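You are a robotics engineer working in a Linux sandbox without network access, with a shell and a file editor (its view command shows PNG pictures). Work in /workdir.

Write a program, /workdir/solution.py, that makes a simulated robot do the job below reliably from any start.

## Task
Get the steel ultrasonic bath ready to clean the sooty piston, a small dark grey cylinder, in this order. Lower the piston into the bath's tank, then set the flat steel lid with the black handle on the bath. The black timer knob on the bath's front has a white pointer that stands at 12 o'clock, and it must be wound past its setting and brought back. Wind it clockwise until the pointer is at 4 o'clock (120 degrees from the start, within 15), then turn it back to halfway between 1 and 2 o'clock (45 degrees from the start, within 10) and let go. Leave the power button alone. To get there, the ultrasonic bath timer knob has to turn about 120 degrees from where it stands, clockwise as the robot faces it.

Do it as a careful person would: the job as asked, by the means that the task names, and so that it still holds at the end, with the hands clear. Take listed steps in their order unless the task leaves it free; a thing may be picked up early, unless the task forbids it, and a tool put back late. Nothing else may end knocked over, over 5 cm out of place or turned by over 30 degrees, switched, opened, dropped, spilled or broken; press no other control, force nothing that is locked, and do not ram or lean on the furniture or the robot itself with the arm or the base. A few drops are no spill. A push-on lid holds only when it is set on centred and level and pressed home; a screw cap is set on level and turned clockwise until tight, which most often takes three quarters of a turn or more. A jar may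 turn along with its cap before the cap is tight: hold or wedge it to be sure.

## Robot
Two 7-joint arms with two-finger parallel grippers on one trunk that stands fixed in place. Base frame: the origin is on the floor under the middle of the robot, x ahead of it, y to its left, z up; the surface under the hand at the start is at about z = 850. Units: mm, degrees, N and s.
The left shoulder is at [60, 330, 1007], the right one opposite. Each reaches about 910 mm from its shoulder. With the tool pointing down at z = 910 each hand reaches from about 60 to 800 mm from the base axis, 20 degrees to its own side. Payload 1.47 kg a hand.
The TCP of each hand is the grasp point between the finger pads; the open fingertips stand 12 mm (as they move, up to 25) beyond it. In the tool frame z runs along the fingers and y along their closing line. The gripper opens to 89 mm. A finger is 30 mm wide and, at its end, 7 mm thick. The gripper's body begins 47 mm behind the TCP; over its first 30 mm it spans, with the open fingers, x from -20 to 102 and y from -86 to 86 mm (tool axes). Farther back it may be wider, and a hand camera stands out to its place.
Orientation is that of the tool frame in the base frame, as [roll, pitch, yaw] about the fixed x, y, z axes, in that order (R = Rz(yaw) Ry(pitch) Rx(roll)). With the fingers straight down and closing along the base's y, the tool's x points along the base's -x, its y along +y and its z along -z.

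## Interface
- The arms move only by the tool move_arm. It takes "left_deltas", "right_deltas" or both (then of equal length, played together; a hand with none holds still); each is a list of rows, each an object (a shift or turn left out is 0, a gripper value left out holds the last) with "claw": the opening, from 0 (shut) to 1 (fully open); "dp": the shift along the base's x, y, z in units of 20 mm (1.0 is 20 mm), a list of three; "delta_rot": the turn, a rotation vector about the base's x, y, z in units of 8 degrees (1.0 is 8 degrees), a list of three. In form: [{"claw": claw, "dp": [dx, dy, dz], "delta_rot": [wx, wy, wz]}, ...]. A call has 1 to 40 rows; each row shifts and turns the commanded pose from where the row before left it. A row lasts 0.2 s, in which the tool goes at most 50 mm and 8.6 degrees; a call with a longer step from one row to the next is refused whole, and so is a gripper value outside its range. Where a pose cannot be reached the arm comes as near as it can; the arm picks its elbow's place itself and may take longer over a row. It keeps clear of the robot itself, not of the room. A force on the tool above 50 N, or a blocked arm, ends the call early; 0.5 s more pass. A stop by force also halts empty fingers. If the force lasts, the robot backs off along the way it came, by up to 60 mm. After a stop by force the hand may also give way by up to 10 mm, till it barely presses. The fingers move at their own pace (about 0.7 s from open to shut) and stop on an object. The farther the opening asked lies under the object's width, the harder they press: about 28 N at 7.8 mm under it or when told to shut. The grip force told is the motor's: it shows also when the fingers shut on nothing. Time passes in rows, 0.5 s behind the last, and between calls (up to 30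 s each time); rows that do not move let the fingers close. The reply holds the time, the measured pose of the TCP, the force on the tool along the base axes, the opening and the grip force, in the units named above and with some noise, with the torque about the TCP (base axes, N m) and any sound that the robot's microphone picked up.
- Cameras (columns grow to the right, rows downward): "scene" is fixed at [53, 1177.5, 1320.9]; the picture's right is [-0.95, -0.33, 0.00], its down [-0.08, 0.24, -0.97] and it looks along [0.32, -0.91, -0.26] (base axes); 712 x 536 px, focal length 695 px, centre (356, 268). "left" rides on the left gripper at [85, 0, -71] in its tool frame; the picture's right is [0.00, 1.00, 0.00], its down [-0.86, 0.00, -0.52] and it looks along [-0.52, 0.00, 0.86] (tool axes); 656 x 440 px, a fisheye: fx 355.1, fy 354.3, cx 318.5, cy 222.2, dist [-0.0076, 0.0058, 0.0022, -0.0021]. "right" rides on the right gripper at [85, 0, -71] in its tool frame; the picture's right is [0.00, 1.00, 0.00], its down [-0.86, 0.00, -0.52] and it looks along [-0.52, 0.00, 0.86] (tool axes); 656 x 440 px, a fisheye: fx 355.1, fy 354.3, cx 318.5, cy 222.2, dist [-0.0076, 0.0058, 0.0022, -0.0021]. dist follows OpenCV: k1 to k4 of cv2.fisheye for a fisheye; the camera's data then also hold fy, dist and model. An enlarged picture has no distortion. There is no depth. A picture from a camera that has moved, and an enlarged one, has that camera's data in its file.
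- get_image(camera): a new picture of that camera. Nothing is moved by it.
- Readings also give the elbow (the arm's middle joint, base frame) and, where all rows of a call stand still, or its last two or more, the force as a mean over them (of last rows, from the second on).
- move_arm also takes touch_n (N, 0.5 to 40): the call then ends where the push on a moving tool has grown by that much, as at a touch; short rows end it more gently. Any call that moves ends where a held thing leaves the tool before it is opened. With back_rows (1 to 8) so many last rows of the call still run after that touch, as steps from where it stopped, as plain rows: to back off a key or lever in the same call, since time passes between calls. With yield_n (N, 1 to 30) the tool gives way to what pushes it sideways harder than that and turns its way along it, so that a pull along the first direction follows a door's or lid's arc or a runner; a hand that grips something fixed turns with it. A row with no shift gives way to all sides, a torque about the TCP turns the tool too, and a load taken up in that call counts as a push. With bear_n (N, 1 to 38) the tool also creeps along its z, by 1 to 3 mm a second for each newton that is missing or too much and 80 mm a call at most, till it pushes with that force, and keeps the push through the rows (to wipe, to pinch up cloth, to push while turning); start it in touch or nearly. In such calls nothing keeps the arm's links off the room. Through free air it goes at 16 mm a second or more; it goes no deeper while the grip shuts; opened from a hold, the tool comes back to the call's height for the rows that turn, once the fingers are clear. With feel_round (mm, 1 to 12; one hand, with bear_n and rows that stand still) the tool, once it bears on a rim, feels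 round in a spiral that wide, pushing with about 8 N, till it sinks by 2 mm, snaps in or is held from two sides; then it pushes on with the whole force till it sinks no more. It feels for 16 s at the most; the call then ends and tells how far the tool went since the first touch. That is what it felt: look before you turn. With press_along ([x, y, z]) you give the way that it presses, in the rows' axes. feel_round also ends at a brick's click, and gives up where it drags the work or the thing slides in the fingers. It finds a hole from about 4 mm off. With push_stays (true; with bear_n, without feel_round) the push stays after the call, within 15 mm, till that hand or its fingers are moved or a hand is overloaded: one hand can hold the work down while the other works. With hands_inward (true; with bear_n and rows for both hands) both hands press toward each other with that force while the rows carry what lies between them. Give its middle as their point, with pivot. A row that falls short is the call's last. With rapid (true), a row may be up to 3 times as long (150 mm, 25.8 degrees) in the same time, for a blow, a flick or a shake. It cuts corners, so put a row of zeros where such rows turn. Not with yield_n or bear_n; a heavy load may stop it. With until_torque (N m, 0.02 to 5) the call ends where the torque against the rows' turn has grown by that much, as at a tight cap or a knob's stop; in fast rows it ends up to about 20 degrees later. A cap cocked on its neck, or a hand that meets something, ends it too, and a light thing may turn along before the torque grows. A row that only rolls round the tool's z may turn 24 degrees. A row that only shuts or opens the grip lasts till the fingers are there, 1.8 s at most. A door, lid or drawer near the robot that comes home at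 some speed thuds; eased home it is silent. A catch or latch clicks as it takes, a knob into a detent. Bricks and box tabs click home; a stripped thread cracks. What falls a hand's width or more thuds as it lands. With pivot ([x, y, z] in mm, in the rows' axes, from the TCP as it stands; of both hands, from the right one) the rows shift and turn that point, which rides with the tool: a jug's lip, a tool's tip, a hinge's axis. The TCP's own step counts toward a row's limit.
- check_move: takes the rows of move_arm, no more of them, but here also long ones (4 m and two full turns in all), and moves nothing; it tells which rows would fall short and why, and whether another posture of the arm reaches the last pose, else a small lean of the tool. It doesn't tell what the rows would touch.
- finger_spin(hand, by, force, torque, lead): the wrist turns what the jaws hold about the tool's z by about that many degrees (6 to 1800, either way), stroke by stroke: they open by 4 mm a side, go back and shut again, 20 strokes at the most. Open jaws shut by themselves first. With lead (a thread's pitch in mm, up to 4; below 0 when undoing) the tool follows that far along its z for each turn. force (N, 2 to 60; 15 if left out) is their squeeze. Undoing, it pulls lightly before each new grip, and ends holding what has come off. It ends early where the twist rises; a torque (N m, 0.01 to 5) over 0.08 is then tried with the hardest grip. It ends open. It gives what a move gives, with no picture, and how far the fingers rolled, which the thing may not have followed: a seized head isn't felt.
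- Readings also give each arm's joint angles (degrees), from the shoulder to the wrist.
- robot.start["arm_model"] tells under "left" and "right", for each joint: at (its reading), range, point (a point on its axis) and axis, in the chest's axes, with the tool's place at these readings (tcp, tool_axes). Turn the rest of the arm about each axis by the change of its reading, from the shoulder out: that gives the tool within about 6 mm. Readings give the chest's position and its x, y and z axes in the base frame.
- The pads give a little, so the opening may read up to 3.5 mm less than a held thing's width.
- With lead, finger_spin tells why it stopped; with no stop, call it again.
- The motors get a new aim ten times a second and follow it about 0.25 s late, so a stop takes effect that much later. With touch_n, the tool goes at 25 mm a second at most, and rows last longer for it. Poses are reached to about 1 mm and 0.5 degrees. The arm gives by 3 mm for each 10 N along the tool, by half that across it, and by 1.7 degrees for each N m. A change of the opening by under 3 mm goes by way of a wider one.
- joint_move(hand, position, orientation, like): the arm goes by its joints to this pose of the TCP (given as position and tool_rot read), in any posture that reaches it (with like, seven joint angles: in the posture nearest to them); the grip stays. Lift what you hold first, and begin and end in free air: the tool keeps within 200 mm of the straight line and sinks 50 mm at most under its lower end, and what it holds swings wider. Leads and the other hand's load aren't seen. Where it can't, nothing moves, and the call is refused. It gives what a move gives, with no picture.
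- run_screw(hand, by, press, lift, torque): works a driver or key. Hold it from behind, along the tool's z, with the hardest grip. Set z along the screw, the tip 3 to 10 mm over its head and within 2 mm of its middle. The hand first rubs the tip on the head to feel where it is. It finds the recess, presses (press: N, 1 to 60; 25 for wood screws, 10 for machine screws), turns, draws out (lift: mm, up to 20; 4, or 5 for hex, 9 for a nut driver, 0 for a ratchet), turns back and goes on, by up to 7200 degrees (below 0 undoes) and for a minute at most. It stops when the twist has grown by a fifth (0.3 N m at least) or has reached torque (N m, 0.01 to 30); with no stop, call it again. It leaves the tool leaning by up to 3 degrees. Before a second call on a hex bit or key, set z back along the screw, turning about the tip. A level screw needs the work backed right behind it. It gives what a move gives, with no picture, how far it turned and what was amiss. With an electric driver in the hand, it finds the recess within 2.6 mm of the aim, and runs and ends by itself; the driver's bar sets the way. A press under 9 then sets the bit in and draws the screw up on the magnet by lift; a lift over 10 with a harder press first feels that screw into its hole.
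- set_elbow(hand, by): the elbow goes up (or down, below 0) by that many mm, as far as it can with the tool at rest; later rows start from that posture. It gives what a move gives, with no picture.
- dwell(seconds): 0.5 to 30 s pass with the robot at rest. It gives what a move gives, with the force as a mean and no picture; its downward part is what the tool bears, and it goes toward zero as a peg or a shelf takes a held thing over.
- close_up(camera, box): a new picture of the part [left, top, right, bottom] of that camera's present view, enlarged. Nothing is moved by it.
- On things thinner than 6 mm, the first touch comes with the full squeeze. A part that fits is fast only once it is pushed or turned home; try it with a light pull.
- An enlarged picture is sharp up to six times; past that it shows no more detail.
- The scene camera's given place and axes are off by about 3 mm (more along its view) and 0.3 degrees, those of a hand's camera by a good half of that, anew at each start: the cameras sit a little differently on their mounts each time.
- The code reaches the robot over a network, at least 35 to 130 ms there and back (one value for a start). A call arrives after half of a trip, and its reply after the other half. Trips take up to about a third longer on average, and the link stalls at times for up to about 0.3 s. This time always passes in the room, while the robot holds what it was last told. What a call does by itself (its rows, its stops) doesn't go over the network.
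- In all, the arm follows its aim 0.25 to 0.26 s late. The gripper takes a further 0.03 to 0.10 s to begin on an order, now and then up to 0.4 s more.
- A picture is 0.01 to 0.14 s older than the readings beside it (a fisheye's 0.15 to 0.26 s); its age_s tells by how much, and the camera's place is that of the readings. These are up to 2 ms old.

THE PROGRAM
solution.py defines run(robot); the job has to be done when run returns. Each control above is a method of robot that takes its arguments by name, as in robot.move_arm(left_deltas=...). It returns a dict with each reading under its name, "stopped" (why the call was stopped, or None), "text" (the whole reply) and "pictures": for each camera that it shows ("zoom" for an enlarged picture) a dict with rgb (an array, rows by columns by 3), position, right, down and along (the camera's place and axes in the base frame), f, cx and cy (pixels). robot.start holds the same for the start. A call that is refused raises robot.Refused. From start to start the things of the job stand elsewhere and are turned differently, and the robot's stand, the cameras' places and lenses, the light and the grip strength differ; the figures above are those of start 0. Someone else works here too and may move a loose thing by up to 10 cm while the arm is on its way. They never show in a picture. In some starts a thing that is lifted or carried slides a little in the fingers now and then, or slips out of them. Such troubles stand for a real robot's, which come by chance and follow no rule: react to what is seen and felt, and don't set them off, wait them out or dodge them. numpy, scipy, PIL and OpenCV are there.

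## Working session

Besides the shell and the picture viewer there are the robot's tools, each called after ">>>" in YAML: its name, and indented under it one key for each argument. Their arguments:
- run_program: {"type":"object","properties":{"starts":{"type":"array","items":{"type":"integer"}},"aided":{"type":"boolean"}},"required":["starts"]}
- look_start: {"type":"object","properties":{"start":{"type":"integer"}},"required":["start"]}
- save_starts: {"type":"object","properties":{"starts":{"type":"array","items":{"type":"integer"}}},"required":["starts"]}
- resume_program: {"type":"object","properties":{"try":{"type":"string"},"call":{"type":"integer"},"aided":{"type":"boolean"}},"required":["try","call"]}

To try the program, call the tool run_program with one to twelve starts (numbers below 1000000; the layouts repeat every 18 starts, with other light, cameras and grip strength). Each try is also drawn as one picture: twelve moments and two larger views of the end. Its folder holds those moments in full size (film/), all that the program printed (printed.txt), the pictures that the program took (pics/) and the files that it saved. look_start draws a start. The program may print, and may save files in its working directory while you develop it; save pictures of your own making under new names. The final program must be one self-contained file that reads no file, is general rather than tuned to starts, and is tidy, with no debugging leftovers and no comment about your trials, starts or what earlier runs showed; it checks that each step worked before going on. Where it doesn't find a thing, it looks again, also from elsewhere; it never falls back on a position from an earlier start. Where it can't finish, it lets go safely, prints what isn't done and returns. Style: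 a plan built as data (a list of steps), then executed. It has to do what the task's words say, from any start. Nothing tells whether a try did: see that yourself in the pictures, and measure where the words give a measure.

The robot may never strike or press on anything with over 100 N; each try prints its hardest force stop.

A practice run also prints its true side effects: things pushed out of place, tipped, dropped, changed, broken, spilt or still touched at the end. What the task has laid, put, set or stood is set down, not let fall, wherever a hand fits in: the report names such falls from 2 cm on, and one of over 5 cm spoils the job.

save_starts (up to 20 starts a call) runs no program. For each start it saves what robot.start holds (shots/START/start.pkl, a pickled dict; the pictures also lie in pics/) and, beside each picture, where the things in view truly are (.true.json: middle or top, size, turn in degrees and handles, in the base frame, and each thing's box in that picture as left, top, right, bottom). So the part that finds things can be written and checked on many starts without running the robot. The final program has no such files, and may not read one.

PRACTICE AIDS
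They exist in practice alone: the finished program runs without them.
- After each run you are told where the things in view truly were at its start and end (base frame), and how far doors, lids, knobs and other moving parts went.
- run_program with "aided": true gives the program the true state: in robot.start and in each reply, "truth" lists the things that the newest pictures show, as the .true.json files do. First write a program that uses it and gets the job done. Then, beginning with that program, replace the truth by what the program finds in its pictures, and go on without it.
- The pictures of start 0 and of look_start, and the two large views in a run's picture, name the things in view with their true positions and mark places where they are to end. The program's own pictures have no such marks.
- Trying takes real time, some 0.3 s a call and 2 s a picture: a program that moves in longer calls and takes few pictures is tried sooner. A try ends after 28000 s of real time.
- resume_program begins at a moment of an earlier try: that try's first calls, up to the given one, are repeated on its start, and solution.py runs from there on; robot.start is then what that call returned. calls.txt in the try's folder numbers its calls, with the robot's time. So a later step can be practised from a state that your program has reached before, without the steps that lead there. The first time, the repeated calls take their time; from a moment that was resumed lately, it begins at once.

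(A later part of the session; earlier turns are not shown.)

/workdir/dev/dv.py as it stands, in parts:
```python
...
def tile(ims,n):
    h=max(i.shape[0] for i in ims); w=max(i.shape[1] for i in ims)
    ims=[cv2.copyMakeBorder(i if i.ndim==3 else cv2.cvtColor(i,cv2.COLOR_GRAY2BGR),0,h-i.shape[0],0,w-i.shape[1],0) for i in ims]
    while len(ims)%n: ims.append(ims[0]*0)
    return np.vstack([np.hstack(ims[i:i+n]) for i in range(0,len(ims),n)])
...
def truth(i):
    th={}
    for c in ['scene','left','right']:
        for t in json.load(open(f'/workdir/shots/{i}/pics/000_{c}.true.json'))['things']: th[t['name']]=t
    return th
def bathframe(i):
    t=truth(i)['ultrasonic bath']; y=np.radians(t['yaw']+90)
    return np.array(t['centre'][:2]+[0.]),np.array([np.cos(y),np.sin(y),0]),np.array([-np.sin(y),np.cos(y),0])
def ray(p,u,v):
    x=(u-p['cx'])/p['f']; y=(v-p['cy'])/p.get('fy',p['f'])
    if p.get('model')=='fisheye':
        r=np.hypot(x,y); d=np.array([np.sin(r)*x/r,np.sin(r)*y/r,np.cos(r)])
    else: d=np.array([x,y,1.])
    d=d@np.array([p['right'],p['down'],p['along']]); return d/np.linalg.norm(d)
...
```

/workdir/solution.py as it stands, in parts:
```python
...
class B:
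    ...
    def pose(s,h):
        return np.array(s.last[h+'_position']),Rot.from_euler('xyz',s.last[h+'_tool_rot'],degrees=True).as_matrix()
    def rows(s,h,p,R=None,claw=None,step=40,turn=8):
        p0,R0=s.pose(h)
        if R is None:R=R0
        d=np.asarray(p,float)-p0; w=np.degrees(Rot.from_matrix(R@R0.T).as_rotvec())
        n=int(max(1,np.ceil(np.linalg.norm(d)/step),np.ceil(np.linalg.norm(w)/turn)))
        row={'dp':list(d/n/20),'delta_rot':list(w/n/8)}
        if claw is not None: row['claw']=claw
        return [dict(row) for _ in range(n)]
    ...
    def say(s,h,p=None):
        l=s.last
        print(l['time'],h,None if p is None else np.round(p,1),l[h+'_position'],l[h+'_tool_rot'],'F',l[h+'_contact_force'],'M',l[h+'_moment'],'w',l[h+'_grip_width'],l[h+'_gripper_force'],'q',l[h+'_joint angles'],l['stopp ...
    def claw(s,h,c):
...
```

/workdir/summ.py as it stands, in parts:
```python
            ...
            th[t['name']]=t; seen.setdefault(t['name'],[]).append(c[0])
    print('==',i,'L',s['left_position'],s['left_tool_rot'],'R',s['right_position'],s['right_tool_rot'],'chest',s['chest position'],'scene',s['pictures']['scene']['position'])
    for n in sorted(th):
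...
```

View /workdir/pics/a.png

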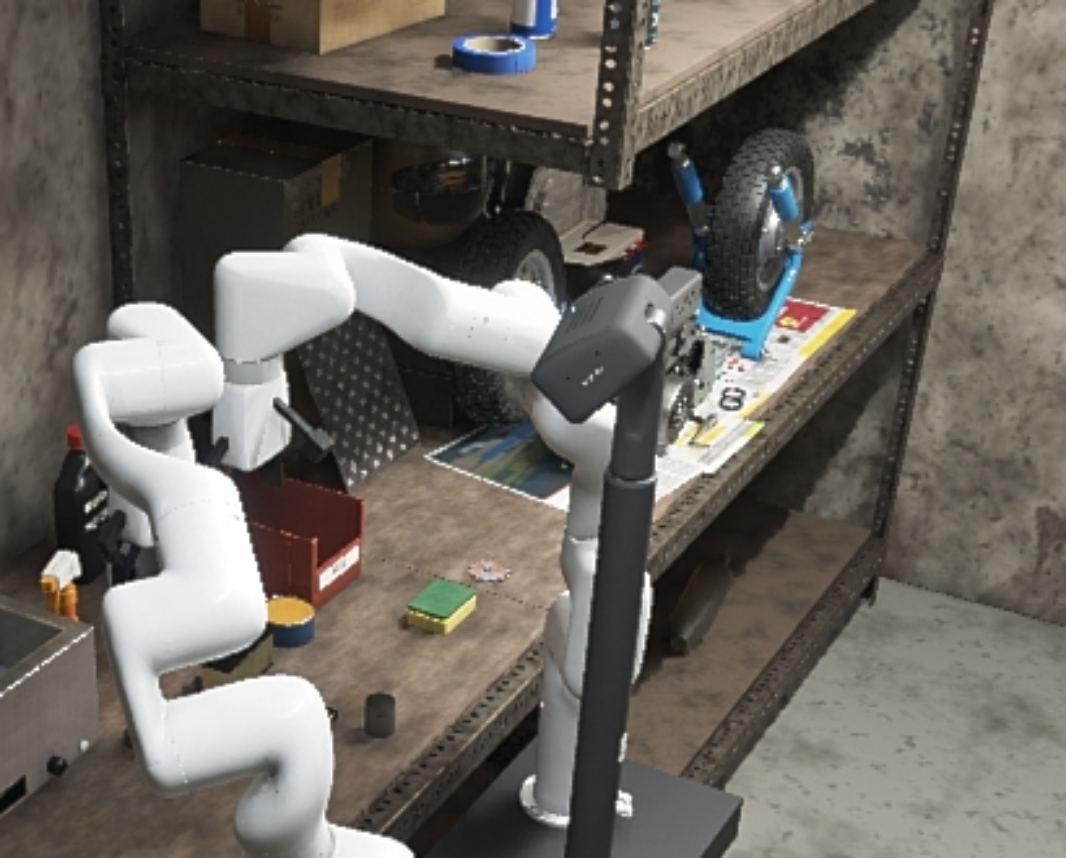

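View /workdir/pics/b.png

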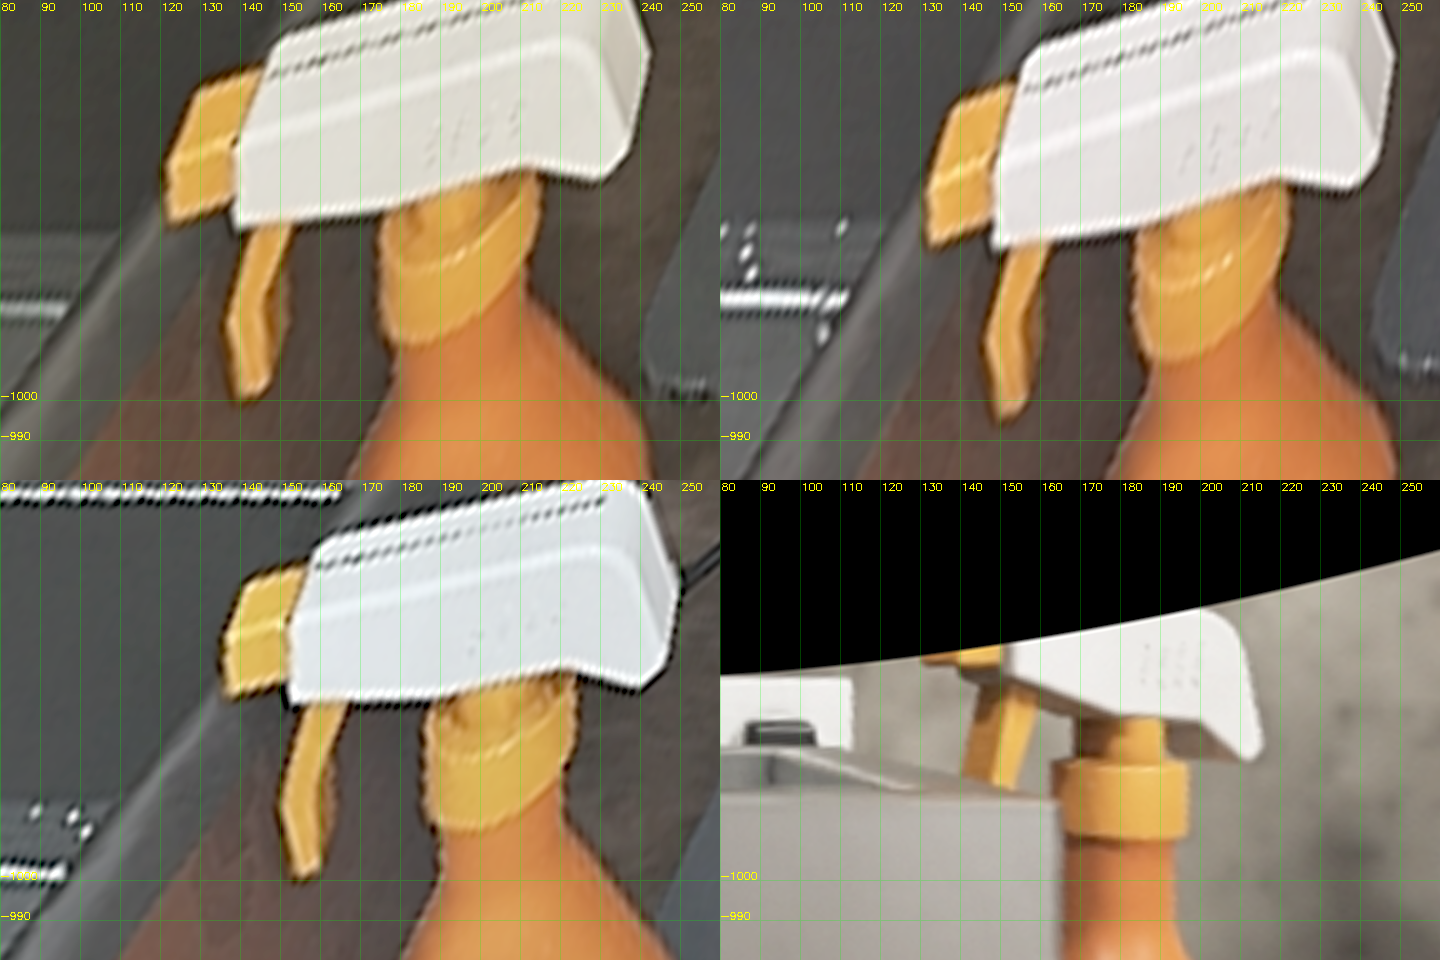

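```bash
cd /workdir/dev && cat > p0_head.py <<'E'
"""Ready the ultrasonic bath: piston into the tank, lid on, timer wound and brought back.

Lengths are in mm and angles in degrees. A pose is a 4 x 4 matrix in the base frame.
"""
from collections import namedtuple
from itertools import product

import cv2
import numpy as np
from scipy import fft, ndimage
from scipy.spatial.transform import Rotation

BENCH = 850.0

# The bath's frame: origin in the middle of the rim, x from the front to the back, z up.
BATH_HEIGHT = 180.0
BATH_HALF = np.array([88.0, 135.0])
TANK_HALF = np.array([60.0, 107.0])
TANK_DEPTH = 120.0
KNOB_AT = np.array([-88.0, -34.0, -148.0])
KNOB_RADIUS, KNOB_LENGTH = 11.0, 16.0

# The lid's frame: origin in the middle of its underside, y along the handle.
LID_HALF = np.array([84.0, 131.0])
LID_THICK = 3.0
BAR_HEIGHT, BAR_RADIUS, BAR_HALF = 26.5, 4.0, 38.0

# The piston's frame: origin in its middle, z along its axis.
PISTON_RADIUS, PISTON_HEIGHT = 20.0, 47.0

FULL_OPENING = 89.0
HANDS = ("left", "right")


class Trouble(Exception):
    """A step did not work out; the text says what was seen or felt."""


# ---------------------------------------------------------------- geometry

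def shift(x=0.0, y=0.0, z=0.0):
    pose = np.eye(4)
    pose[:3, 3] = x, y, z
    return pose


def turn(axis, degrees):
    pose = np.eye(4)
    pose[:3, :3] = Rotation.from_euler(axis, degrees, degrees=True).as_matrix()
    return pose


def placed(x, y, z, yaw):
    return shift(x, y, z) @ turn("z", yaw)


def downward(lean=0.0):
    """Fingers down, camera on the +x side; a lean swings the fingertips toward +x."""
    return turn("y", -lean) @ turn("x", 180)


def carry(pose, points):
    """Points of a pose's own frame in the outer frame; poses may be stacked."""
    return points @ np.swapaxes(pose[..., :3, :3], -1, -2) + pose[..., None, :3, 3]


def heading(vector):
    return float(np.degrees(np.arctan2(vector[1], vector[0])))


def wrapped(angle, period=360.0):
    return (angle + period / 2) % period - period / 2


def difference(start, end):
    """The shift and the rotation vector that take one pose to another."""
    spin = Rotation.from_matrix(end[:3, :3] @ start[:3, :3].T).as_rotvec(degrees=True)
    return end[:3, 3] - start[:3, 3], spin


def subdivided(route, step, step_degrees):
    """The poses along a route, after its first, in steps no longer than those given."""
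    poses = []
    for start, end in zip(route, route[1:]):
        move, spin = difference(start, end)
        count = int(np.ceil(max(np.linalg.norm(move) / step, np.linalg.norm(spin) / step_degrees, 1e-6)))
        for part in np.arange(1, count + 1) / count:
            pose = shift(*(start[:3, 3] + part * move))
            pose[:3, :3] = Rotation.from_rotvec(part * spin, degrees=True).as_matrix() @ start[:3, :3]
            poses.append(pose)
    return poses


def box_points(xs, ys, zs, spacing=12.0):
    """Points on the edges of a box."""
    axes = [np.linspace(low, high, 2 + int(abs(high - low) / spacing)) for low, high in (xs, ys, zs)]
    grid = np.stack(np.meshgrid(*axes), -1).reshape(-1, 3)
    on_side = sum(np.isin(grid[:, i], (axis[0], axis[-1])) for i, axis in enumerate(axes))
    return grid[on_side >= 2]


def fingertip(opening):
    """How far the fingertips stand beyond the TCP."""
    return 25.0 - 13.0 * (opening / FULL_OPENING) ** 2.6


def finger_points(opening):
    tip, half = fingertip(opening), opening / 2
    one = np.vstack([box_points((-15.5, 15.5), (half, half + 7), (tip - 10, tip)),
                     box_points((-10, 10), (half, half + 14), (tip - 55, tip - 10))])
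    return np.vstack([one, one * (1, -1, 1)])


def hand_points(opening):
    """The outline of the gripper, its camera and the wrist in the tool frame."""
    knuckle, back = 54 + 0.39 * opening, -38 - 0.3 * opening
    return np.vstack([
        finger_points(opening),
        box_points((-8, 8), (-knuckle, knuckle), (back - 10, back + 5)),
        box_points((-23, 23), (-51, 51), (-90, -47)),
        box_points((-38, 38), (-50, 50), (-250, -125), 30),
        box_points((-56, -30), (-17, 17), (-121, -79)),
        box_points((73, 112), (-16, 16), (-100, -65)),
    ])


def bath_gap(points):
    """The distance from points in the bath's frame to the bath's walls and rim."""
    side, up = np.abs(points[..., :2]), points[..., 2]
    outside = np.linalg.norm(np.maximum(side - BATH_HALF, 0), axis=-1) + np.minimum((side - BATH_HALF).max(-1), 0)
    across = np.maximum(outside, (TANK_HALF - side).min(-1))
    return np.where((up > 0) & (across > 0), np.hypot(up, across), np.maximum(up, across))


# ---------------------------------------------------------------- kinematics

class Arm:
    """One arm's joints, for judging routes before they are driven."""

    def __init__(self, start, name):
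        model = start["arm_model"][name]
        chest = np.array(start["chest axes"])
        origin = np.array(start["chest position"])
        self.at = np.array(model["at"])
        self.low, self.high = np.array(model["range"]).T
        self.points = np.array(model["point"]) @ chest + origin
        self.axes = np.array(model["axis"]) @ chest
        self.axes /= np.linalg.norm(self.axes, axis=1, keepdims=True)
        self.tool = shift(*(np.array(model["tcp"]) @ chest + origin))
        self.tool[:3, :3] = Rotation.from_matrix((np.array(model["tool_axes"]) @ chest).T).as_matrix()
        self.shoulder = self.points[0]

    def bearing(self, point):
        return heading(point[:2] - self.shoulder[:2])

    def forward(self, joints):
        """Tool poses and Jacobians (metres, radians) for a stack of joint angles."""
        chain = np.tile(np.eye(4), (len(joints), 1, 1))
        points, axes = [], []
        for point, axis, change in zip(self.points, self.axes, (joints - self.at).T):
            points.append(chain[:, :3, :3] @ point + chain[:, :3, 3])
            axes.append(chain[:, :3, :3] @ axis)
            link = np.tile(np.eye(4), (len(joints), 1, 1))
            link[:, :3, :3] = Rotation.from_rotvec(np.outer(change, axis), degrees=True).as_matrix()
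            link[:, :3, 3] = point - link[:, :3, :3] @ point
            chain = chain @ link
        tool = chain @ self.tool
        points, axes = np.stack(points, 1), np.stack(axes, 1)
        linear = np.cross(axes, tool[:, None, :3, 3] - points) / 1000
        return tool, np.concatenate([linear, axes], 2).transpose(0, 2, 1)

    def solve(self, joints, targets, rounds):
        """Damped least squares from the joints given, easing off the joints' limits."""
        for left in range(rounds, -1, -1):
            tool, jacobian = self.forward(joints)
            spin = Rotation.from_matrix(targets[:, :3, :3] @ tool[:, :3, :3].transpose(0, 2, 1)).as_rotvec()
            error = np.hstack([(targets[:, :3, 3] - tool[:, :3, 3]) / 1000, spin])
            if not left:
                return joints, np.linalg.norm(error * (1000, 1000, 1000, 300, 300, 300), axis=1)
            inverse = jacobian.transpose(0, 2, 1) @ np.linalg.inv(
                jacobian @ jacobian.transpose(0, 2, 1) + 1e-4 * np.eye(6))
            ease = 0.1 * (np.maximum(self.low + 30 - joints, 0) - np.maximum(joints - self.high + 30, 0))
            wish = np.radians(ease)[..., None] * (left > 1)
            step = np.degrees(wish + inverse @ (error[..., None] - jacobian @ wish))[..., 0]
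            step /= np.maximum(np.abs(step).max(1, keepdims=True) / 15, 1)
            joints = np.clip(joints + step, self.low, self.high)

    def postures(self, poses):
        """Elbow-up joint angles for each pose, and how far they miss it."""
        joints = np.tile([0.0, -10, 0, 95, 0, 80, 0], (len(poses), 1))
        for row, pose in zip(joints, poses):
            wrist = pose[:3, 3] - 150 * pose[:3, 2]
            row[0] = self.bearing(wrist) * np.sign(self.axes[0, 2])
        tools, _ = self.forward(joints)
        own = tools[:, :3, :3].transpose(0, 2, 1) @ poses[:, :3, :3]
        roll = np.degrees(np.arctan2(own[:, 1, 0] - own[:, 0, 1], own[:, 0, 0] + own[:, 1, 1]))
        joints[:, 6] = np.clip(roll * np.sign(self.axes[6] @ self.tool[:3, 2]), -160, 160)
        return self.solve(joints, poses, 30)

    def follow(self, routes, joints=None):
        """For each route: the joints at its start and the least margin to a joint's limit along it."""
        paths = [[route[0]] + subdivided(route, 50, 15) for route in routes]
        length = max(map(len, paths))
        paths = np.array([path + path[-1:] * (length - len(path)) for path in paths])
        first = self.postures(paths[:, 0])[0] if joints is None else np.tile(joints, (len(routes), 1))
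        joints, margin = first, np.full(len(routes), np.inf)
        for targets in paths.transpose(1, 0, 2, 3):
            joints, miss = self.solve(joints, targets, 4)
            room = np.minimum(joints - self.low, self.high - joints).min(1)
            margin = np.minimum(margin, np.where(miss < 2, room, -miss))
        return first, margin

E
cat > t_kin.py <<'E'
from dv import *
exec(open('p0_head.py').read())
s=start(0); p=start(1)['pictures']['scene']
d=ray(p,250+610/2.6,185/2.6); print('shelf corner',p['position']+d*(180-p['position'][0])/d[0])
for h in HANDS:
    a=Arm(s,h)
    print(a.forward(np.array([[1.5, 6.6, 21.1, 77.2, -10.0, 78.2, 22.2]]))[0].round(2))
    for j4 in (-3,5,10,15,20,25,30,40):
        t=a.forward(np.array([[0,0,0,j4,0,90,0.]]))[0][0]; w=t[:3,3]-247*t[:3,2]-76*t[:3,0]
        print(j4,np.linalg.norm(w-a.shoulder).round(1),end='; ')
    print()
# knob options
for i in range(18):
    s=start(i); o,A,Lf=bathframe(i); bath=placed(o[0],o[1],1030,heading(A)); out=[]
    for h in HANDS:
        a=Arm(s,h); routes=[];names=[]
        for side,phi in (('T',28),('T',38),('B',55),('B',63)):
            base=downward(90-phi)@turn('z',0 if side=='T' else 180)
            g=lambda th,back=0:bath@shift(*KNOB_AT)@turn('x',th)@shift(-30-back,0,8)@base
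            routes.append([shift(z=120)@g(0,70),g(0,70),g(0),g(-22),g(22),g(0),g(0,70)]); names.append(side+str(phi))
        q,m=a.follow(routes); out+= [f'{h[0]}{n}:{x:.0f}' for n,x in zip(names,m)]
    print(i,' '.join(out))
E
time python3 t_kin.py
```

```text
shelf corner [ 180.         -526.99452264 1483.81426751]
[[[ 9.40000e-01 -1.00000e-02  3.40000e-01  5.99750e+02]
  [-1.00000e-02 -1.00000e+00  0.00000e+00  1.57800e+02]
  [ 3.40000e-01 -0.00000e+00 -9.40000e-01  1.20075e+03]
  [ 0.00000e+00  0.00000e+00  0.00000e+00  1.00000e+00]]]
-3 632.3; 5 640.9; 10 644.7; 15 647.2; 20 648.6; 25 648.7; 30 647.6; 40 641.7; 
[[[ 9.40000e-01  1.00000e-02  3.40000e-01  5.99870e+02]
  [ 1.00000e-02 -1.00000e+00 -0.00000e+00 -1.58130e+02]
  [ 3.40000e-01  0.00000e+00 -9.40000e-01  1.20076e+03]
  [ 0.00000e+00  0.00000e+00  0.00000e+00  1.00000e+00]]]
-3 632.4; 5 641.0; 10 644.8; 15 647.3; 20 648.7; 25 648.8; 30 647.6; 40 641.7; 
0 lT28:21 lT38:12 lB55:31 lB63:-95 rT28:15 rT38:25 rB55:67 rB63:59
1 lT28:20 lT38:12 lB55:31 lB63:-95 rT28:15 rT38:25 rB55:67 rB63:59
2 lT28:20 lT38:11 lB55:31 lB63:-95 rT28:15 rT38:25 rB55:67 rB63:59
3 lT28:8 lT38:15 lB55:56 lB63:29 rT28:11 rT38:20 rB55:60 rB63:39
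4 lT28:15 lT38:26 lB55:58 lB63:45 rT28:5 rT38:11 rB55:50 rB63:18
5 lT28:13 lT38:-9 lB55:-18 lB63:-234 rT28:32 rT38:-30 rB55:-64 rB63:-475
6 lT28:20 lT38:31 lB55:64 lB63:56 rT28:12 rT38:16 rB55:24 rB63:-118
7 lT28:21 lT38:25 lB55:34 lB63:-123 rT28:23 rT38:37 rB55:55 rB63:27
8 lT28:20 lT38:31 lB55:64 lB63:56 rT28:12 rT38:16 rB55:24 rB63:-117
9 lT28:21 lT38:25 lB55:34 lB63:-124 rT28:23 rT38:37 rB55:55 rB63:26
10 lT28:1 lT38:4 lB55:-14 lB63:-120 rT28:-158 rT38:-171 rB55:-205 rB63:-228
11 lT28:20 lT38:11 lB55:31 lB63:-95 rT28:15 rT38:25 rB55:67 rB63:59
12 lT28:17 lT38:28 lB55:62 lB63:53 rT28:9 rT38:8 rB55:39 rB63:-21
13 lT28:20 lT38:11 lB55:31 lB63:-95 rT28:15 rT38:25 rB55:67 rB63:59
14 lT28:15 lT38:24 lB55:68 lB63:59 rT28:21 rT38:11 rB55:-2 rB63:-51
15 lT28:3 lT38:9 lB55:45 lB63:35 rT28:7 rT38:14 rB55:53 rB63:52
16 lT28:21 lT38:25 lB55:34 lB63:-123 rT28:23 rT38:37 rB55:55 rB63:27
17 lT28:15 lT38:26 lB55:58 lB63:45 rT28:5 rT38:11 rB55:50 rB63:18
real	0m5.768s
user	0m5.492s
sys	0m0.216s
```

```bash
cd /workdir/dev && python3 - <<'E'
s=open('p0_head.py').read()
a=s.index('    def postures(self'); 
s=s[:a]+'''    def postures(self, poses, swing):
        """Elbow-up joint angles for each pose, the elbow swung aside by about the angle given."""
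        bearings = [self.bearing(pose[:3, 3] - 150 * pose[:3, 2]) for pose in poses]
        joints = np.tile([0.0, -10, 0, 95, 0, 80, 0], (len(poses), 1))
        joints[:, 0] = (np.array(bearings) + swing) * np.sign(self.axes[0, 2])
        joints[:, 2] = -swing * np.sign(self.axes[0, 2])
        joints[:, 1] -= abs(swing) / 3
        tools, _ = self.forward(joints)
        own = tools[:, :3, :3].transpose(0, 2, 1) @ poses[:, :3, :3]
        roll = np.degrees(np.arctan2(own[:, 1, 0] - own[:, 0, 1], own[:, 0, 0] + own[:, 1, 1]))
        joints[:, 6] = np.clip(roll * np.sign(self.axes[6] @ self.tool[:3, 2]), -160, 160)
        return self.solve(joints, poses, 25)[0]

    def follow(self, routes):
        """For each route: the best joints to begin it with, and the least margin to a joint's limit on it."""
        paths = [[route[0]] + subdivided(route, 50, 15) for route in routes]
        length = max(map(len, paths))
        paths = np.array([path + path[-1:] * (length - len(path)) for path in paths])
        swings = (0, -60, 60)
        first = np.vstack([self.postures(paths[:, 0], swing) for swing in swings])
        joints, margin = first, np.full(len(first), np.inf)
        for targets in np.tile(paths, (len(swings), 1, 1, 1)).transpose(1, 0, 2, 3):
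            joints, miss = self.solve(joints, targets, 4)
            room = np.minimum(joints - self.low, self.high - joints).min(1)
            margin = np.minimum(margin, np.where(miss < 2, room, -miss))
        margin, first = margin.reshape(len(swings), -1), first.reshape(len(swings), -1, 7)
        best, each = (np.minimum(margin, 25) - np.abs(swings)[:, None] / 20).argmax(0), np.arange(len(routes))
        return first[best, each], margin[best, each]

'''
s=s.replace('''        self.low, self.high = np.array(model["range"]).T
''','''        self.low, self.high = np.array(model["range"]).T
        self.low[3] = ELBOW_STRAIGHT
''').replace('FULL_OPENING = 89.0\n','FULL_OPENING = 89.0\nELBOW_STRAIGHT = 22.0\n')
s=s.replace('ease = 0.1 * (np.maximum(self.low + 30 - joints, 0) - np.maximum(joints - self.high + 30, 0))','ease = 0.2 * (np.maximum(self.low + 35 - joints, 0) - np.maximum(joints - self.high + 35, 0))')
open('p0_head.py','w').write(s)
t=open('t_kin.py').read()
t=t[:t.index('s=start(0)')]+t[t.index('# knob options'):]
t=t.replace("print(i,' '.join(out))","print(i,' '.join(out))").replace("for i in range(18)","for i in (0,3,4,5,6,7,10,12,14,15)").replace("out+= [f'{h[0]}{n}:{x:.0f}' for n,x in zip(names,m)]","out+= [f'{h[0]}{n}:{x:.0f}' for n,x in zip(names,m)]\n        if i in(5,10) and h=='left':print(q.round())")
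open('t_kin.py','w').write(t)
E
time python3 t_kin.py
```

```text
0 lT28:21 lT38:19 lB55:31 lB63:-9 rT28:52 rT38:25 rB55:60 rB63:52
3 lT28:44 lT38:44 lB55:56 lB63:29 rT28:53 rT38:44 rB55:60 rB63:39
4 lT28:53 lT38:26 lB55:54 lB63:44 rT28:38 rT38:41 rB55:51 rB63:46
[[ -11.  -22.   25.  166.   15.  -27.    1.]
 [ -10.  -27.   25.  160.   25.   -7.   -9.]
 [ -29.  -31.   38.  147.   30.   25.  166.]
 [   8.  -22.   -0.  141.   -6.   34. -168.]]
5 lT28:14 lT38:17 lB55:-4 lB63:-232 rT28:12 rT38:-18 rB55:-60 rB63:-113
6 lT28:51 lT38:31 lB55:45 lB63:33 rT28:13 rT38:16 rB55:24 rB63:-109
7 lT28:21 lT38:25 lB55:34 lB63:4 rT28:23 rT38:37 rB55:30 rB63:2
[[ -61.  -45.   23.  177.  -21.  -18.   35.]
 [ -46.  -45.   10.  171.  -19.    2.   28.]
 [  -7.  -43.  -25.  156.  -44.   37. -137.]
 [  -0.  -41.  -29.  149.  -38.   46. -141.]]
10 lT28:1 lT38:4 lB55:19 lB63:9 rT28:-147 rT38:-159 rB55:-196 rB63:-218
12 lT28:53 lT38:28 lB55:51 lB63:41 rT28:24 rT38:27 rB55:39 rB63:25
14 lT28:52 lT38:24 lB55:61 lB63:53 rT28:21 rT38:19 rB55:32 rB63:12
15 lT28:30 lT38:33 lB55:45 lB63:35 rT28:39 rT38:42 rB55:53 rB63:52
real	0m4.622s
user	0m4.675s
sys	0m0.144s
```

```bash
cd /workdir/dev && cat > p2_hand.py <<'E'
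# ---------------------------------------------------------------- driving a hand

class Hand(Arm):
    """One arm as it is driven: its commanded pose, its readings and its camera."""

    def __init__(self, robot, name):
        super().__init__(robot.start, name)
        self.robot, self.name = robot, name
        self.camera_error = np.zeros(3)
        self.parked = False
        self.read(robot.start)
        self.aim = self.pose

    def read(self, reply):
        self.pose = shift(*reply[self.name + "_position"])
        self.pose[:3, :3] = Rotation.from_euler("xyz", reply[self.name + "_tool_rot"], degrees=True).as_matrix()
        self.force = np.array(reply[self.name + "_contact_force"])
        self.opening = reply[self.name + "_grip_width"]
        self.joints = np.array(reply[self.name + "_joint angles"])

    def rows(self, route, step, step_degrees):
        poses = [self.aim] + subdivided([self.aim, *route], step, step_degrees)
        steps = (difference(*pair) for pair in zip(poses, poses[1:]))
        return [{"dp": (move / 20).tolist(), "delta_rot": (spin / 8).tolist()} for move, spin in steps]

    def play(self, rows, **options):
        """Run rows; return why they were stopped, or None."""
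        self.parked = False
        for first in range(0, len(rows), 40):
            reply = self.robot.move_arm(**{self.name + "_deltas": rows[first:first + 40]}, **options)
            self.read(reply)
            trace(self, reply, len(rows), options)  # DEV
            if reply["stopped"]:
                self.aim = self.pose
                return reply["stopped"]
        return None

    def move(self, *route, step=40.0, step_degrees=8.0):
        """Go through free air and come to rest at the route's end."""
        stopped = self.play(self.rows(route, step, step_degrees) + [{}, {}])
        if stopped:
            raise Trouble(f"the {self.name} hand was stopped: {stopped}")
        self.aim = route[-1]
        miss, twist = map(np.linalg.norm, difference(self.pose, self.aim))
        if miss > 8 or twist > 4:
            self.aim = self.pose
            raise Trouble(f"the {self.name} hand fell short by {miss:.0f} mm and {twist:.0f} degrees")

    def feel(self, *route, force=5.0, step=4.0):
        """Go slowly along a route; tell whether a touch ended it."""
        if self.play(self.rows(route, step, 3.0), touch_n=force):
            return True
        self.aim = route[-1]
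        return False

    def grip(self, opening):
        self.play([{"claw": opening / FULL_OPENING}])

    def rest(self):
        """Stand still for a moment and return the mean force."""
        self.read(self.robot.dwell(seconds=0.6))
        return self.force

    def can_drive(self, route):
        reply = self.robot.check_move(**{self.name + "_deltas": self.rows(route, 1000, 90)})
        print("   check:", reply["text"])  # DEV
        return "would fall short" not in reply["text"]

    def swing_to(self, pose, joints):
        """Go to a pose in free air, in the posture nearest to the joint angles given."""
        angles = Rotation.from_matrix(pose[:3, :3]).as_euler("xyz", degrees=True)
        try:
            reply = self.robot.joint_move(hand=self.name, position=pose[:3, 3].tolist(),
                                          orientation=angles.tolist(), like=joints.tolist())
        except self.robot.Refused as refusal:
            raise Trouble(f"the {self.name} arm found no way: {refusal}")
        self.parked = False
        self.read(reply)
        trace(self, reply, 'joint', joints.round())  # DEV
        self.aim = self.pose
        if reply["stopped"]:
            raise Trouble(f"the {self.name} arm was stopped: {reply['stopped']}")

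    def park(self):
        """Draw the hand back beside the robot, out of the other one's way."""
        if self.parked:
            return
        side = np.sign(self.shoulder[1])
        inward, outward = (self.shoulder[:2] + offset for offset in ((300, -60 * side), (110, 300 * side)))
        yaw = heading(self.pose[:2, 0]) - self.bearing(self.pose[:3, 3])
        if abs(self.joints[6]) > 100 or self.pose[2, 2] > -0.95:
            yaw = 0.0
        route = [placed(*spot, BENCH + 300, self.bearing(spot) + yaw) @ downward() for spot in (inward, outward)]
        joints, _ = self.follow([route])
        self.swing_to(route[0], joints[0])
        self.move(route[1], step=50)
        self.parked = True

E
cat > p3_plan.py <<'E'
# ---------------------------------------------------------------- choosing grasps

Way = namedtuple("Way", "hand poses clearance cost")
READY_HEIGHT = BENCH + 290


def raised(pose, by):
    return shift(z=by) @ pose


def ready_above(pose):
    return raised(pose, max(READY_HEIGHT - pose[2, 3], 0))


def gap_to_bath(bath, poses, points):
    return bath_gap(carry(np.linalg.inv(bath) @ np.array(poses), points)).min()


def ranked(ways):
    """The ways that the arms can follow, best first, each with the joints to begin it with."""
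    rated = []
    for hand in {way.hand for way in ways}:
        own = [way for way in ways if way.hand is hand and way.clearance > 2]
        if not own:
            continue
        for way, joints, margin in zip(own, *hand.follow([list(way.poses.values()) for way in own])):
            if margin > 2:
                score = np.sqrt(min(margin / 25, 1)) + np.sqrt(min(way.clearance / 12, 1)) - way.cost
                rated.append((score, way, joints, margin))
    rated.sort(key=lambda entry: -entry[0])
    for e in rated[:3]: print("   way", e[1].hand.name, getattr(e[1].poses, "tag", ""), "score %.2f clear %.1f margin %.0f" % (e[0], e[1].clearance, e[3]), e[2].round())  # DEV
    return [(way, joints) for _, way, joints, _ in rated]


class Tagged(dict): pass  # DEV
def tagged(tag, **poses):  # DEV
    t = Tagged(poses); t.tag = tag; return t  # DEV


def tank_spot(bath, hand, grasp, height):
    """Where on the tank's floor a thing held by this grasp leaves the most room, and that room."""
    points = np.vstack([carry(grasp, hand_points(56)), box_points((-17, 17), (-17, 17), (-10, 10))])
    facing = wrapped(hand.bearing(bath[:3, 3]) - heading(bath[:3, 0]))
    spots = np.array([placed(x, y, height - TANK_DEPTH, yaw) for x, y, yaw in product(
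        range(10, 37, 4), (-20, 0, 20), (0, facing / 2, facing, facing * 1.5))])
    room = np.minimum(bath_gap(carry(spots, points)).min(1), TANK_HALF[0] - PISTON_RADIUS - spots[:, 0, 3])
    reach = np.linalg.norm((bath @ spots)[:, :2, 3] - hand.shoulder[:2], axis=1)
    best = np.argmax(room - 0.04 * reach - 0.05 * np.abs(spots[:, 1, 3]))
    return spots[best], room[best]


def piston_ways(hands, bath, piston):
    ways = []
    for hand, (lean, depth) in product(hands, ((12, 25), (18, 22), (24, 18))):
        grasp = shift(z=PISTON_HEIGHT / 2 - depth) @ downward(lean) @ shift(3, 0, -fingertip(40))
        spot, room = tank_spot(bath, hand, grasp, PISTON_HEIGHT / 2)
        yaw = heading(spot[:3, 0])
        over = PISTON_HEIGHT / 2 + 25
        for aside in (0, -45, 45, -90, 90, -135, 135):
            take = placed(*piston[:3, 3], hand.bearing(piston[:3, 3]) + aside) @ grasp
            poses = tagged((lean, aside, spot[:3, 3], round(yaw)),
                ready=ready_above(take), hover=raised(take, 75), take=take,
                lift=raised(take, bath[2, 3] + over - piston[2, 3]),
                front=bath @ placed(-150, 0, over, yaw) @ grasp,
                over=bath @ placed(-5, spot[1, 3], over, yaw) @ turn("y", -8) @ grasp,
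                inside=raised(bath @ spot @ grasp, 30), put=bath @ spot @ grasp)
            points = hand_points(66)
            clearance = min(room, gap_to_bath(bath, [take], points) / 2)
            back = carry(np.linalg.inv(bath) @ take, points)[:, 0].max()
            cost = lean / 100 + abs(aside) / 900 + 0.5 * (back > -BATH_HALF[0] - 15)
            ways.append(Way(hand, poses, clearance, cost))
    return ways


def lid_grasp(side, tip, lean):
    """The deepest grasp of the handle that keeps the fingers off the plate, in the lid's frame."""
    grasp = shift(z=BAR_HEIGHT) @ turn("y", -tip) @ turn("z", side) @ downward(lean)
    lowest = carry(grasp, finger_points(HANDLE_OPENING))[:, 2].min()
    return grasp @ shift(z=(LID_THICK + 3.5 - lowest) / grasp[2, 2])


HANDLE_OPENING = 24.0


def lid_ways(hands, bath, lid):
    ways = []
    for hand, flip, side, (tip, lean) in product(
            hands, (0, 180), (-90, 90), ((0, 0), (14, 0), (24, 0), (24, 12), (24, -12), (32, 0), (32, 12), (32, -12))):
        grasp = lid_grasp(side, tip, lean)
        lying = lid @ turn("z", flip)
        take = lying @ grasp
        away = lid[:2, 3] - min((other.shoulder[:2] for other in hands), key=lambda s: np.linalg.norm(lid[:2, 3] - s))
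        away *= max(340 / np.linalg.norm(away) - 1, 0)
        hover = take @ shift(z=-110)
        poses = tagged((flip, side, tip, lean),
            ready=ready_above(hover), hover=hover, take=take, clear=raised(take, 25),
            lift=shift(*away, max(bath[2, 3] + 30 - lid[2, 3], 25)) @ take,
            front=bath @ shift(-210, 25, 30) @ grasp, over=bath @ shift(0, 25, 30) @ grasp,
            put=bath @ grasp)
        clearance = gap_to_bath(bath, [take, hover], hand_points(HANDLE_OPENING))
        swing = abs(wrapped(heading(lying[:3, 0]) - heading(bath[:3, 0])))
        ways.append(Way(hand, poses, clearance, tip / 100 + abs(lean) / 100 + swing / 900))
    return ways


KNOB_OPENING = 2 * KNOB_RADIUS + 10
STROKE = 44.0


def knob_grasp(roll, pitch):
    """The grasp of the knob, in its frame, that keeps the fingers off the bath's front and the bench."""
    grasp = downward(90 - pitch) @ turn("z", roll)
    fingers = carry(grasp, finger_points(2 * KNOB_RADIUS))
    return shift(-3.5 - fingers[:, 0].max(), 0, -18 - fingers[:, 2].min()) @ grasp


def knob_ways(hands, bath):
    ways = []
    knob = bath @ shift(*KNOB_AT)
    for hand, (roll, pitch, cost) in product(
            hands, ((180, 45, 0.0), (180, 52, 0.0), (180, 59, 0.05), (0, 36, 0.3), (0, 28, 0.3))):
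        grasp = knob_grasp(roll, pitch)
        look = knob @ shift(-45 if roll else -80) @ grasp
        poses = tagged((roll, pitch),
            ready=ready_above(knob @ shift(-100) @ grasp), look=look, take=knob @ grasp,
            back=knob @ turn("x", -STROKE / 2) @ grasp, forth=knob @ turn("x", STROKE / 2) @ grasp)
        ways.append(Way(hand, poses, 12, cost))
    return ways

E
cat > e3.py <<'E'
def trace(h, reply, n, opt):
    print(f"{reply['time']:6.1f} {h.name[0]} {n} {opt or '' if not isinstance(opt,np.ndarray) else opt} p{h.pose[:3,3]} F{h.force} M{reply[h.name+'_moment']} w{h.opening} g{reply[h.name+'_gripper_force']} q{h.joints.round()} {reply['stopped'] or ''} {[ (k,v) for k,v in reply.items() if 'sound' in k or 'heard' in k]}")
import pickle
def snap(robot,h,name,box=None):
    r=robot.get_image(camera=h.name) if box is None else robot.close_up(camera=h.name,box=box)
    p=r['pictures'][h.name if box is None else 'zoom']
    pickle.dump({'pic':p,'pose':h.pose,'opening':h.opening,'truth':r.get('truth')},open(name+'.pkl','wb'))
    return {t['name']:t for t in r['truth']}
def begin(hands,ways):
    for way,joints in ranked(ways)[:6]:
        for o in hands:
            if o is not way.hand: o.park()
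        way.hand.swing_to(way.poses['ready'],joints)
        if way.hand.can_drive(list(way.poses.values())): return way.hand,way.poses
    raise Trouble('no way')
def run(robot):
    np.set_printoptions(precision=1,suppress=True,linewidth=200)
    T={t['name']:t for t in robot.start['truth']}
    hands=[Hand(robot,n) for n in HANDS]
    t=T['ultrasonic bath']; bath=placed(*t['centre'][:2],1030,t['yaw']+90)
    piston=shift(*T['sooty piston']['centre'][:2],873.5)
    h,P=begin(hands,piston_ways(hands,bath,piston))
    h.move(P['hover']); print(snap(robot,h,'p_hover').get('sooty piston'))
    h.grip(66); h.move(raised(P['take'],35)); print('touch',h.feel(P['take'],step=5)); snap(robot,h,'p_take')
    h.grip(0); print(h.rest())
    h.move(P['lift'],step=30); print(h.rest()); print(snap(robot,h,'p_lift').get('sooty piston'))
    h.move(P['front'],P['over'],step=30); snap(robot,h,'p_over')
    print('touch',h.feel(P['inside'],raised(P['put'],8),step=5))
    print('touch',h.feel(raised(P['put'],-10),force=3,step=1.5), h.pose[:3,3]-P['put'][:3,3]); print(h.rest())
    h.grip(54); print(snap(robot,h,'p_put').get('sooty piston'))
    h.move(P['inside'],P['over'],step=15); h.grip(89); print(snap(robot,h,'p_after').get('sooty piston'))
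    h.move(raised(P['front'],50))
    t=T['bath lid']; lid=placed(*t['centre'][:2],850,t['yaw']+90)
    h,P=begin(hands,lid_ways(hands,bath,lid))
    h.move(P['hover']); print(snap(robot,h,'l_hover').get('bath lid'))
    h.grip(HANDLE_OPENING); h.move(P['take']@shift(z=-30)); print('touch',h.feel(P['take'],step=4)); snap(robot,h,'l_take')
    h.grip(0); print(h.rest())
    h.move(P['clear'],step=10);print(h.rest()); print(snap(robot,h,'l_clear').get('bath lid'))
    h.move(P['lift'],P['front'],step=25,step_degrees=6); print(snap(robot,h,'l_front').get('bath lid'))
    h.move(P['over'],step=20); print(snap(robot,h,'l_over').get('bath lid'))
    print('touch',h.feel(raised(P['over'],-22),raised(P['put'],8),force=3))
    print('touch',h.feel(raised(P['put'],-10),force=5,step=1.5), h.pose[:3,3]-P['put'][:3,3]); print(h.rest())
    h.grip(HANDLE_OPENING); h.move(h.aim@shift(z=-40),step=15); h.grip(89); h.move(P['put']@shift(z=-120)); print(snap(robot,h,'l_after').get('bath lid'))
    h.move(raised(P['front'],70))
    h,P=begin(hands,knob_ways(hands,bath))
    h.move(P['look']); snap(robot,h,'k_look'); snap(robot,h,'k_lookz',[240,140,400,300])
    h.grip(KNOB_OPENING); print('touch',h.feel(P['take'],step=4)); snap(robot,h,'k_take')
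    knob=bath@shift(*KNOB_AT); g=np.linalg.inv(knob)@P['take']
    at=lambda a:knob@turn('x',a)@g
    arc=lambda a,b:[at(x) for x in np.linspace(a,b,int(abs(b-a)/4)+2)[1:]]
    a=0
    for d in (40,40,40,-37.5,-37.5):
        h.move(*arc(a,-d/2)); h.grip(0); print('grip',h.rest())
        h.move(*arc(-d/2,d/2)); a=d/2; print(snap(robot,h,f'k_{robot.dwell(seconds=.5)["time"]:.0f}').get('ultrasonic bath timer knob',{}).get('now'))
        h.grip(KNOB_OPENING)
    h.move(*arc(a,0),P['look'],step=10); print(snap(robot,h,'k_endz',[240,140,400,300]).get('ultrasonic bath timer knob'))
    h.move(P['ready']); h.park()
E
cat p0_head.py p2_hand.py p3_plan.py e3.py > ../solution.py
cat > t_plan.py <<'E'
from dv import *
import time
exec(open('p0_head.py').read()+open('p2_hand.py').read()+open('p3_plan.py').read())
np.set_printoptions(precision=1,suppress=True,linewidth=200)
class R: pass
for i in (0,3,4,5,7,10,14):
    r=R(); r.start=start(i); T=truth(i); hands=[Hand(r,n) for n in HANDS]
    t=T['ultrasonic bath']; bath=placed(*t['centre'][:2],1030,t['yaw']+90)
    piston=shift(*T['sooty piston']['centre'][:2],873.5)
    t=T['bath lid']; lid=placed(*t['centre'][:2],850,t['yaw']+90)
    print(i); t0=time.time()
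    ranked(piston_ways(hands,bath,piston)); t1=time.time(); ranked(lid_ways(hands,bath,lid)); t2=time.time();ranked(knob_ways(hands,bath)); print(t1-t0,t2-t1)
E
python3 t_plan.py
```

```text
0
   way left (18, -45, array([ 34. ,   0. , -96.5]), 0) score 1.48 clear 6.0 margin 26 [ 57. -31.  -3. 121.  13.  79. -54.]
   way left (18, 45, array([ 34. ,   0. , -96.5]), 0) score 1.48 clear 6.0 margin 26 [ 67. -31.   3. 121. -13.  79.  54.]
   way left (12, 0, array([ 22. ,   0. , -96.5]), 0) score 1.47 clear 4.2 margin 25 [ 62. -31.  -0. 120.  -0.  78.   0.]
   way left (0, -90, 0, 0) score 1.98 clear 247.2 margin 25 [ -31.  -30.   -0.  116.   -0.   94. -136.]
   way left (0, 90, 0, 0) score 1.98 clear 247.2 margin 25 [-31. -30.  -0. 116.  -0.  94.  44.]
   way left (180, -90, 0, 0) score 1.82 clear 247.2 margin 25 [-31. -30.  -0. 116.  -0.  94.  44.]
   way right (180, 45) score 2.00 clear 12.0 margin 68 [  58.    4.    6.   97.  -46.   64. -100.]
   way right (180, 52) score 2.00 clear 12.0 margin 63 [  58.    6.    5.   92.  -37.   67. -107.]
   way left (180, 45) score 2.00 clear 12.0 margin 25 [   5.  -43.   26.  140.   -6.   40. -145.]
1.1259794235229492 1.7261731624603271
3
   way left (180, 90, 24, 0) score 1.68 clear 134.0 margin 25 [-13.   0.  -5.  92.  24.  88.   0.]
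   way left (180, -90, 24, 0) score 1.68 clear 134.0 margin 25 [  86.  -36.  -76.   93.  -14.   84. -151.]
   way left (0, -90, 24, 0) score 1.64 clear 39.7 margin 27 [ 13.  23.   3.  59. -22. 111.  29.]
   way left (180, 45) score 2.00 clear 12.0 margin 57 [  33.   -9.    7.  114.  -39.   45. -118.]
   way left (180, 52) score 2.00 clear 12.0 margin 49 [  35.   -6.    5.  108.  -30.   51. -126.]
   way right (180, 45) score 2.00 clear 12.0 margin 62 [  40.   -1.    6.  105.  -42.   50. -113.]
1.262268304824829 1.7879867553710938
4
   way right (0, -90, 32, 0) score 1.59 clear 82.0 margin 31 [43.  1. -3. 98. 23. 57. 44.]
   way right (0, 90, 32, 0) score 1.59 clear 138.4 margin 29 [ -11.    2.   52.   98.   21.   56. -135.]
   way right (0, 90, 24, 12) score 1.51 clear 105.5 margin 23 [  38.   20.   -3.   69.   26.   83. -137.]
   way left (180, 45) score 2.00 clear 12.0 margin 63 [  46.    6.    5.   97.  -43.   54. -111.]
   way left (180, 52) score 2.00 clear 12.0 margin 57 [  46.    8.    4.   91.  -34.   59. -118.]
   way right (180, 45) score 2.00 clear 12.0 margin 45 [  27.  -15.    8.  121.  -35.   41. -124.]
1.2208032608032227 1.399695634841919
5
   way left (18, 0, array([ 34. ,   0. , -96.5]), 0) score 1.53 clear 6.0 margin 54 [49. 14. -0. 76.  0. 71.  0.]
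   way left (18, -45, array([ 34. ,   0. , -96.5]), 0) score 1.48 clear 6.0 margin 44 [ 45.  21.  -2.  66.  15.  82. -51.]
   way left (18, 45, array([ 34. ,   0. , -96.5]), 0) score 1.48 clear 6.0 margin 44 [ 54.  21.   2.  66. -15.  82.  51.]
   way left (0, 90, 14, 0) score 1.86 clear 224.8 margin 49 [-45. -10.  -2. 102.  11.  79.  37.]
   way left (0, -90, 14, 0) score 1.85 clear 210.0 margin 25 [ -44.  -10.   -3.  102.   11.   79. -143.]
   way left (0, 90, 24, 0) score 1.76 clear 234.2 margin 44 [-49. -17.  -4. 112.  20.  73.  29.]
   way left (180, 45) score 1.87 clear 12.0 margin 19 [  16.  -42.   -5.  144.  -19.   35. -158.]
   way left (180, 52) score 1.79 clear 12.0 margin 16 [  17.  -38.   -6.  137.  -15.   44. -161.]
   way left (180, 59) score 1.51 clear 12.0 margin 8 [-32. -40.  30. 130.  24.  56. 168.]
1.164733648300171 1.5815768241882324
7
   way left (18, 0, array([ 34. ,   0. , -96.5]), 0) score 1.53 clear 6.0 margin 55 [60. 14. -0. 77. -0. 71.  0.]
   way left (18, -45, array([ 34. ,   0. , -96.5]), 0) score 1.48 clear 6.0 margin 45 [ 56.  20.  -2.  67.  15.  82. -52.]
   way left (18, 45, array([ 34. ,   0. , -96.5]), 0) score 1.48 clear 6.0 margin 45 [ 64.  20.   2.  67. -15.  82.  52.]
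   way left (0, 90, 14, 0) score 1.79 clear 294.3 margin 45 [-48.  -5.  -3.  94.  12.  97. -25.]
   way left (180, -90, 14, 0) score 1.73 clear 240.0 margin 42 [-31. -14.   3. 105. -13.  89.  -3.]
   way left (180, 90, 14, 0) score 1.73 clear 240.0 margin 26 [-108.  -36.   55.  105.   17.   90.  150.]
   way right (180, 45) score 2.00 clear 12.0 margin 44 [  60.   18.    3.   79.  -44.   65. -105.]
   way right (180, 52) score 2.00 clear 12.0 margin 35 [  59.   21.    2.   73.  -36.   70. -111.]
   way left (180, 45) score 2.00 clear 12.0 margin 26 [  19.  -34.    5.  138.  -24.   37. -141.]
1.229689359664917 1.711442470550537
10
   way left (18, 0, array([ 34. ,   0. , -96.5]), 0) score 1.53 clear 6.0 margin 51 [ 19.  -5.  -0. 100.   0.  67.  -0.]
   way left (18, -45, array([ 34. ,   0. , -96.5]), 0) score 1.48 clear 6.0 margin 53 [ 15.   0.  -3.  92.  14.  76. -53.]
   way left (18, 45, array([ 34. ,   0. , -96.5]), 0) score 1.48 clear 6.0 margin 54 [ 22.   0.   3.  92. -14.  76.  53.]
   way left (0, -90, 0, 0) score 1.95 clear 141.5 margin 24 [-66. -32.  -0. 117.  -0.  94. -86.]
   way left (0, 90, 0, 0) score 1.95 clear 142.0 margin 24 [-66. -32.  -0. 117.   0.  94.  94.]
   way left (180, 90, 0, 0) score 1.81 clear 141.5 margin 24 [-66. -32.  -0. 117.  -0.  94. -86.]
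   way left (180, 52) score 1.87 clear 12.0 margin 19 [ -15.  -52.   -9.  143.  -25.   54. -150.]
   way left (180, 59) score 1.79 clear 12.0 margin 18 [   3.  -50.  -20.  136.  -34.   67. -142.]
   way left (180, 45) score 1.75 clear 12.0 margin 14 [ -19.  -56.   -7.  149.  -28.   46. -148.]
1.2446279525756836 1.7158119678497314
14
   way right (18, 45, array([ 34. ,   0. , -96.5]), 0) score 1.48 clear 6.0 margin 40 [ 16. -17.  -3. 110.  14.  76. -54.]
   way right (18, -90, array([ 34. ,   0. , -96.5]), 0) score 1.43 clear 6.0 margin 53 [ 26.  -5.   4.  95. -17.  93. 100.]
   way right (12, 45, array([ 18. ,   0. , -96.5]), 33) score 1.42 clear 4.1 margin 43 [ 17. -13.  -2. 105.   9.  81. -51.]
   way right (180, -90, 14, 0) score 1.77 clear 77.5 margin 29 [47. 30. -0. 51.  9. 88. 53.]
   way right (180, 90, 14, 0) score 1.77 clear 78.8 margin 29 [  47.   30.   -0.   51.    9.   88. -127.]
   way right (180, -90, 24, 0) score 1.67 clear 44.8 margin 35 [45. 15. -2. 77. 17. 70. 46.]
   way right (180, 45) score 2.00 clear 12.0 margin 26 [   5.  -43.   27.  139.   -6.   40. -145.]
   way right (180, 52) score 2.00 clear 12.0 margin 28 [   6.  -38.   24.  134.   -5.   48. -147.]
   way left (180, 45) score 2.00 clear 12.0 margin 69 [  58.    4.    6.   98.  -46.   64. -100.]
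1.2301108837127686 2.063493490219116
```

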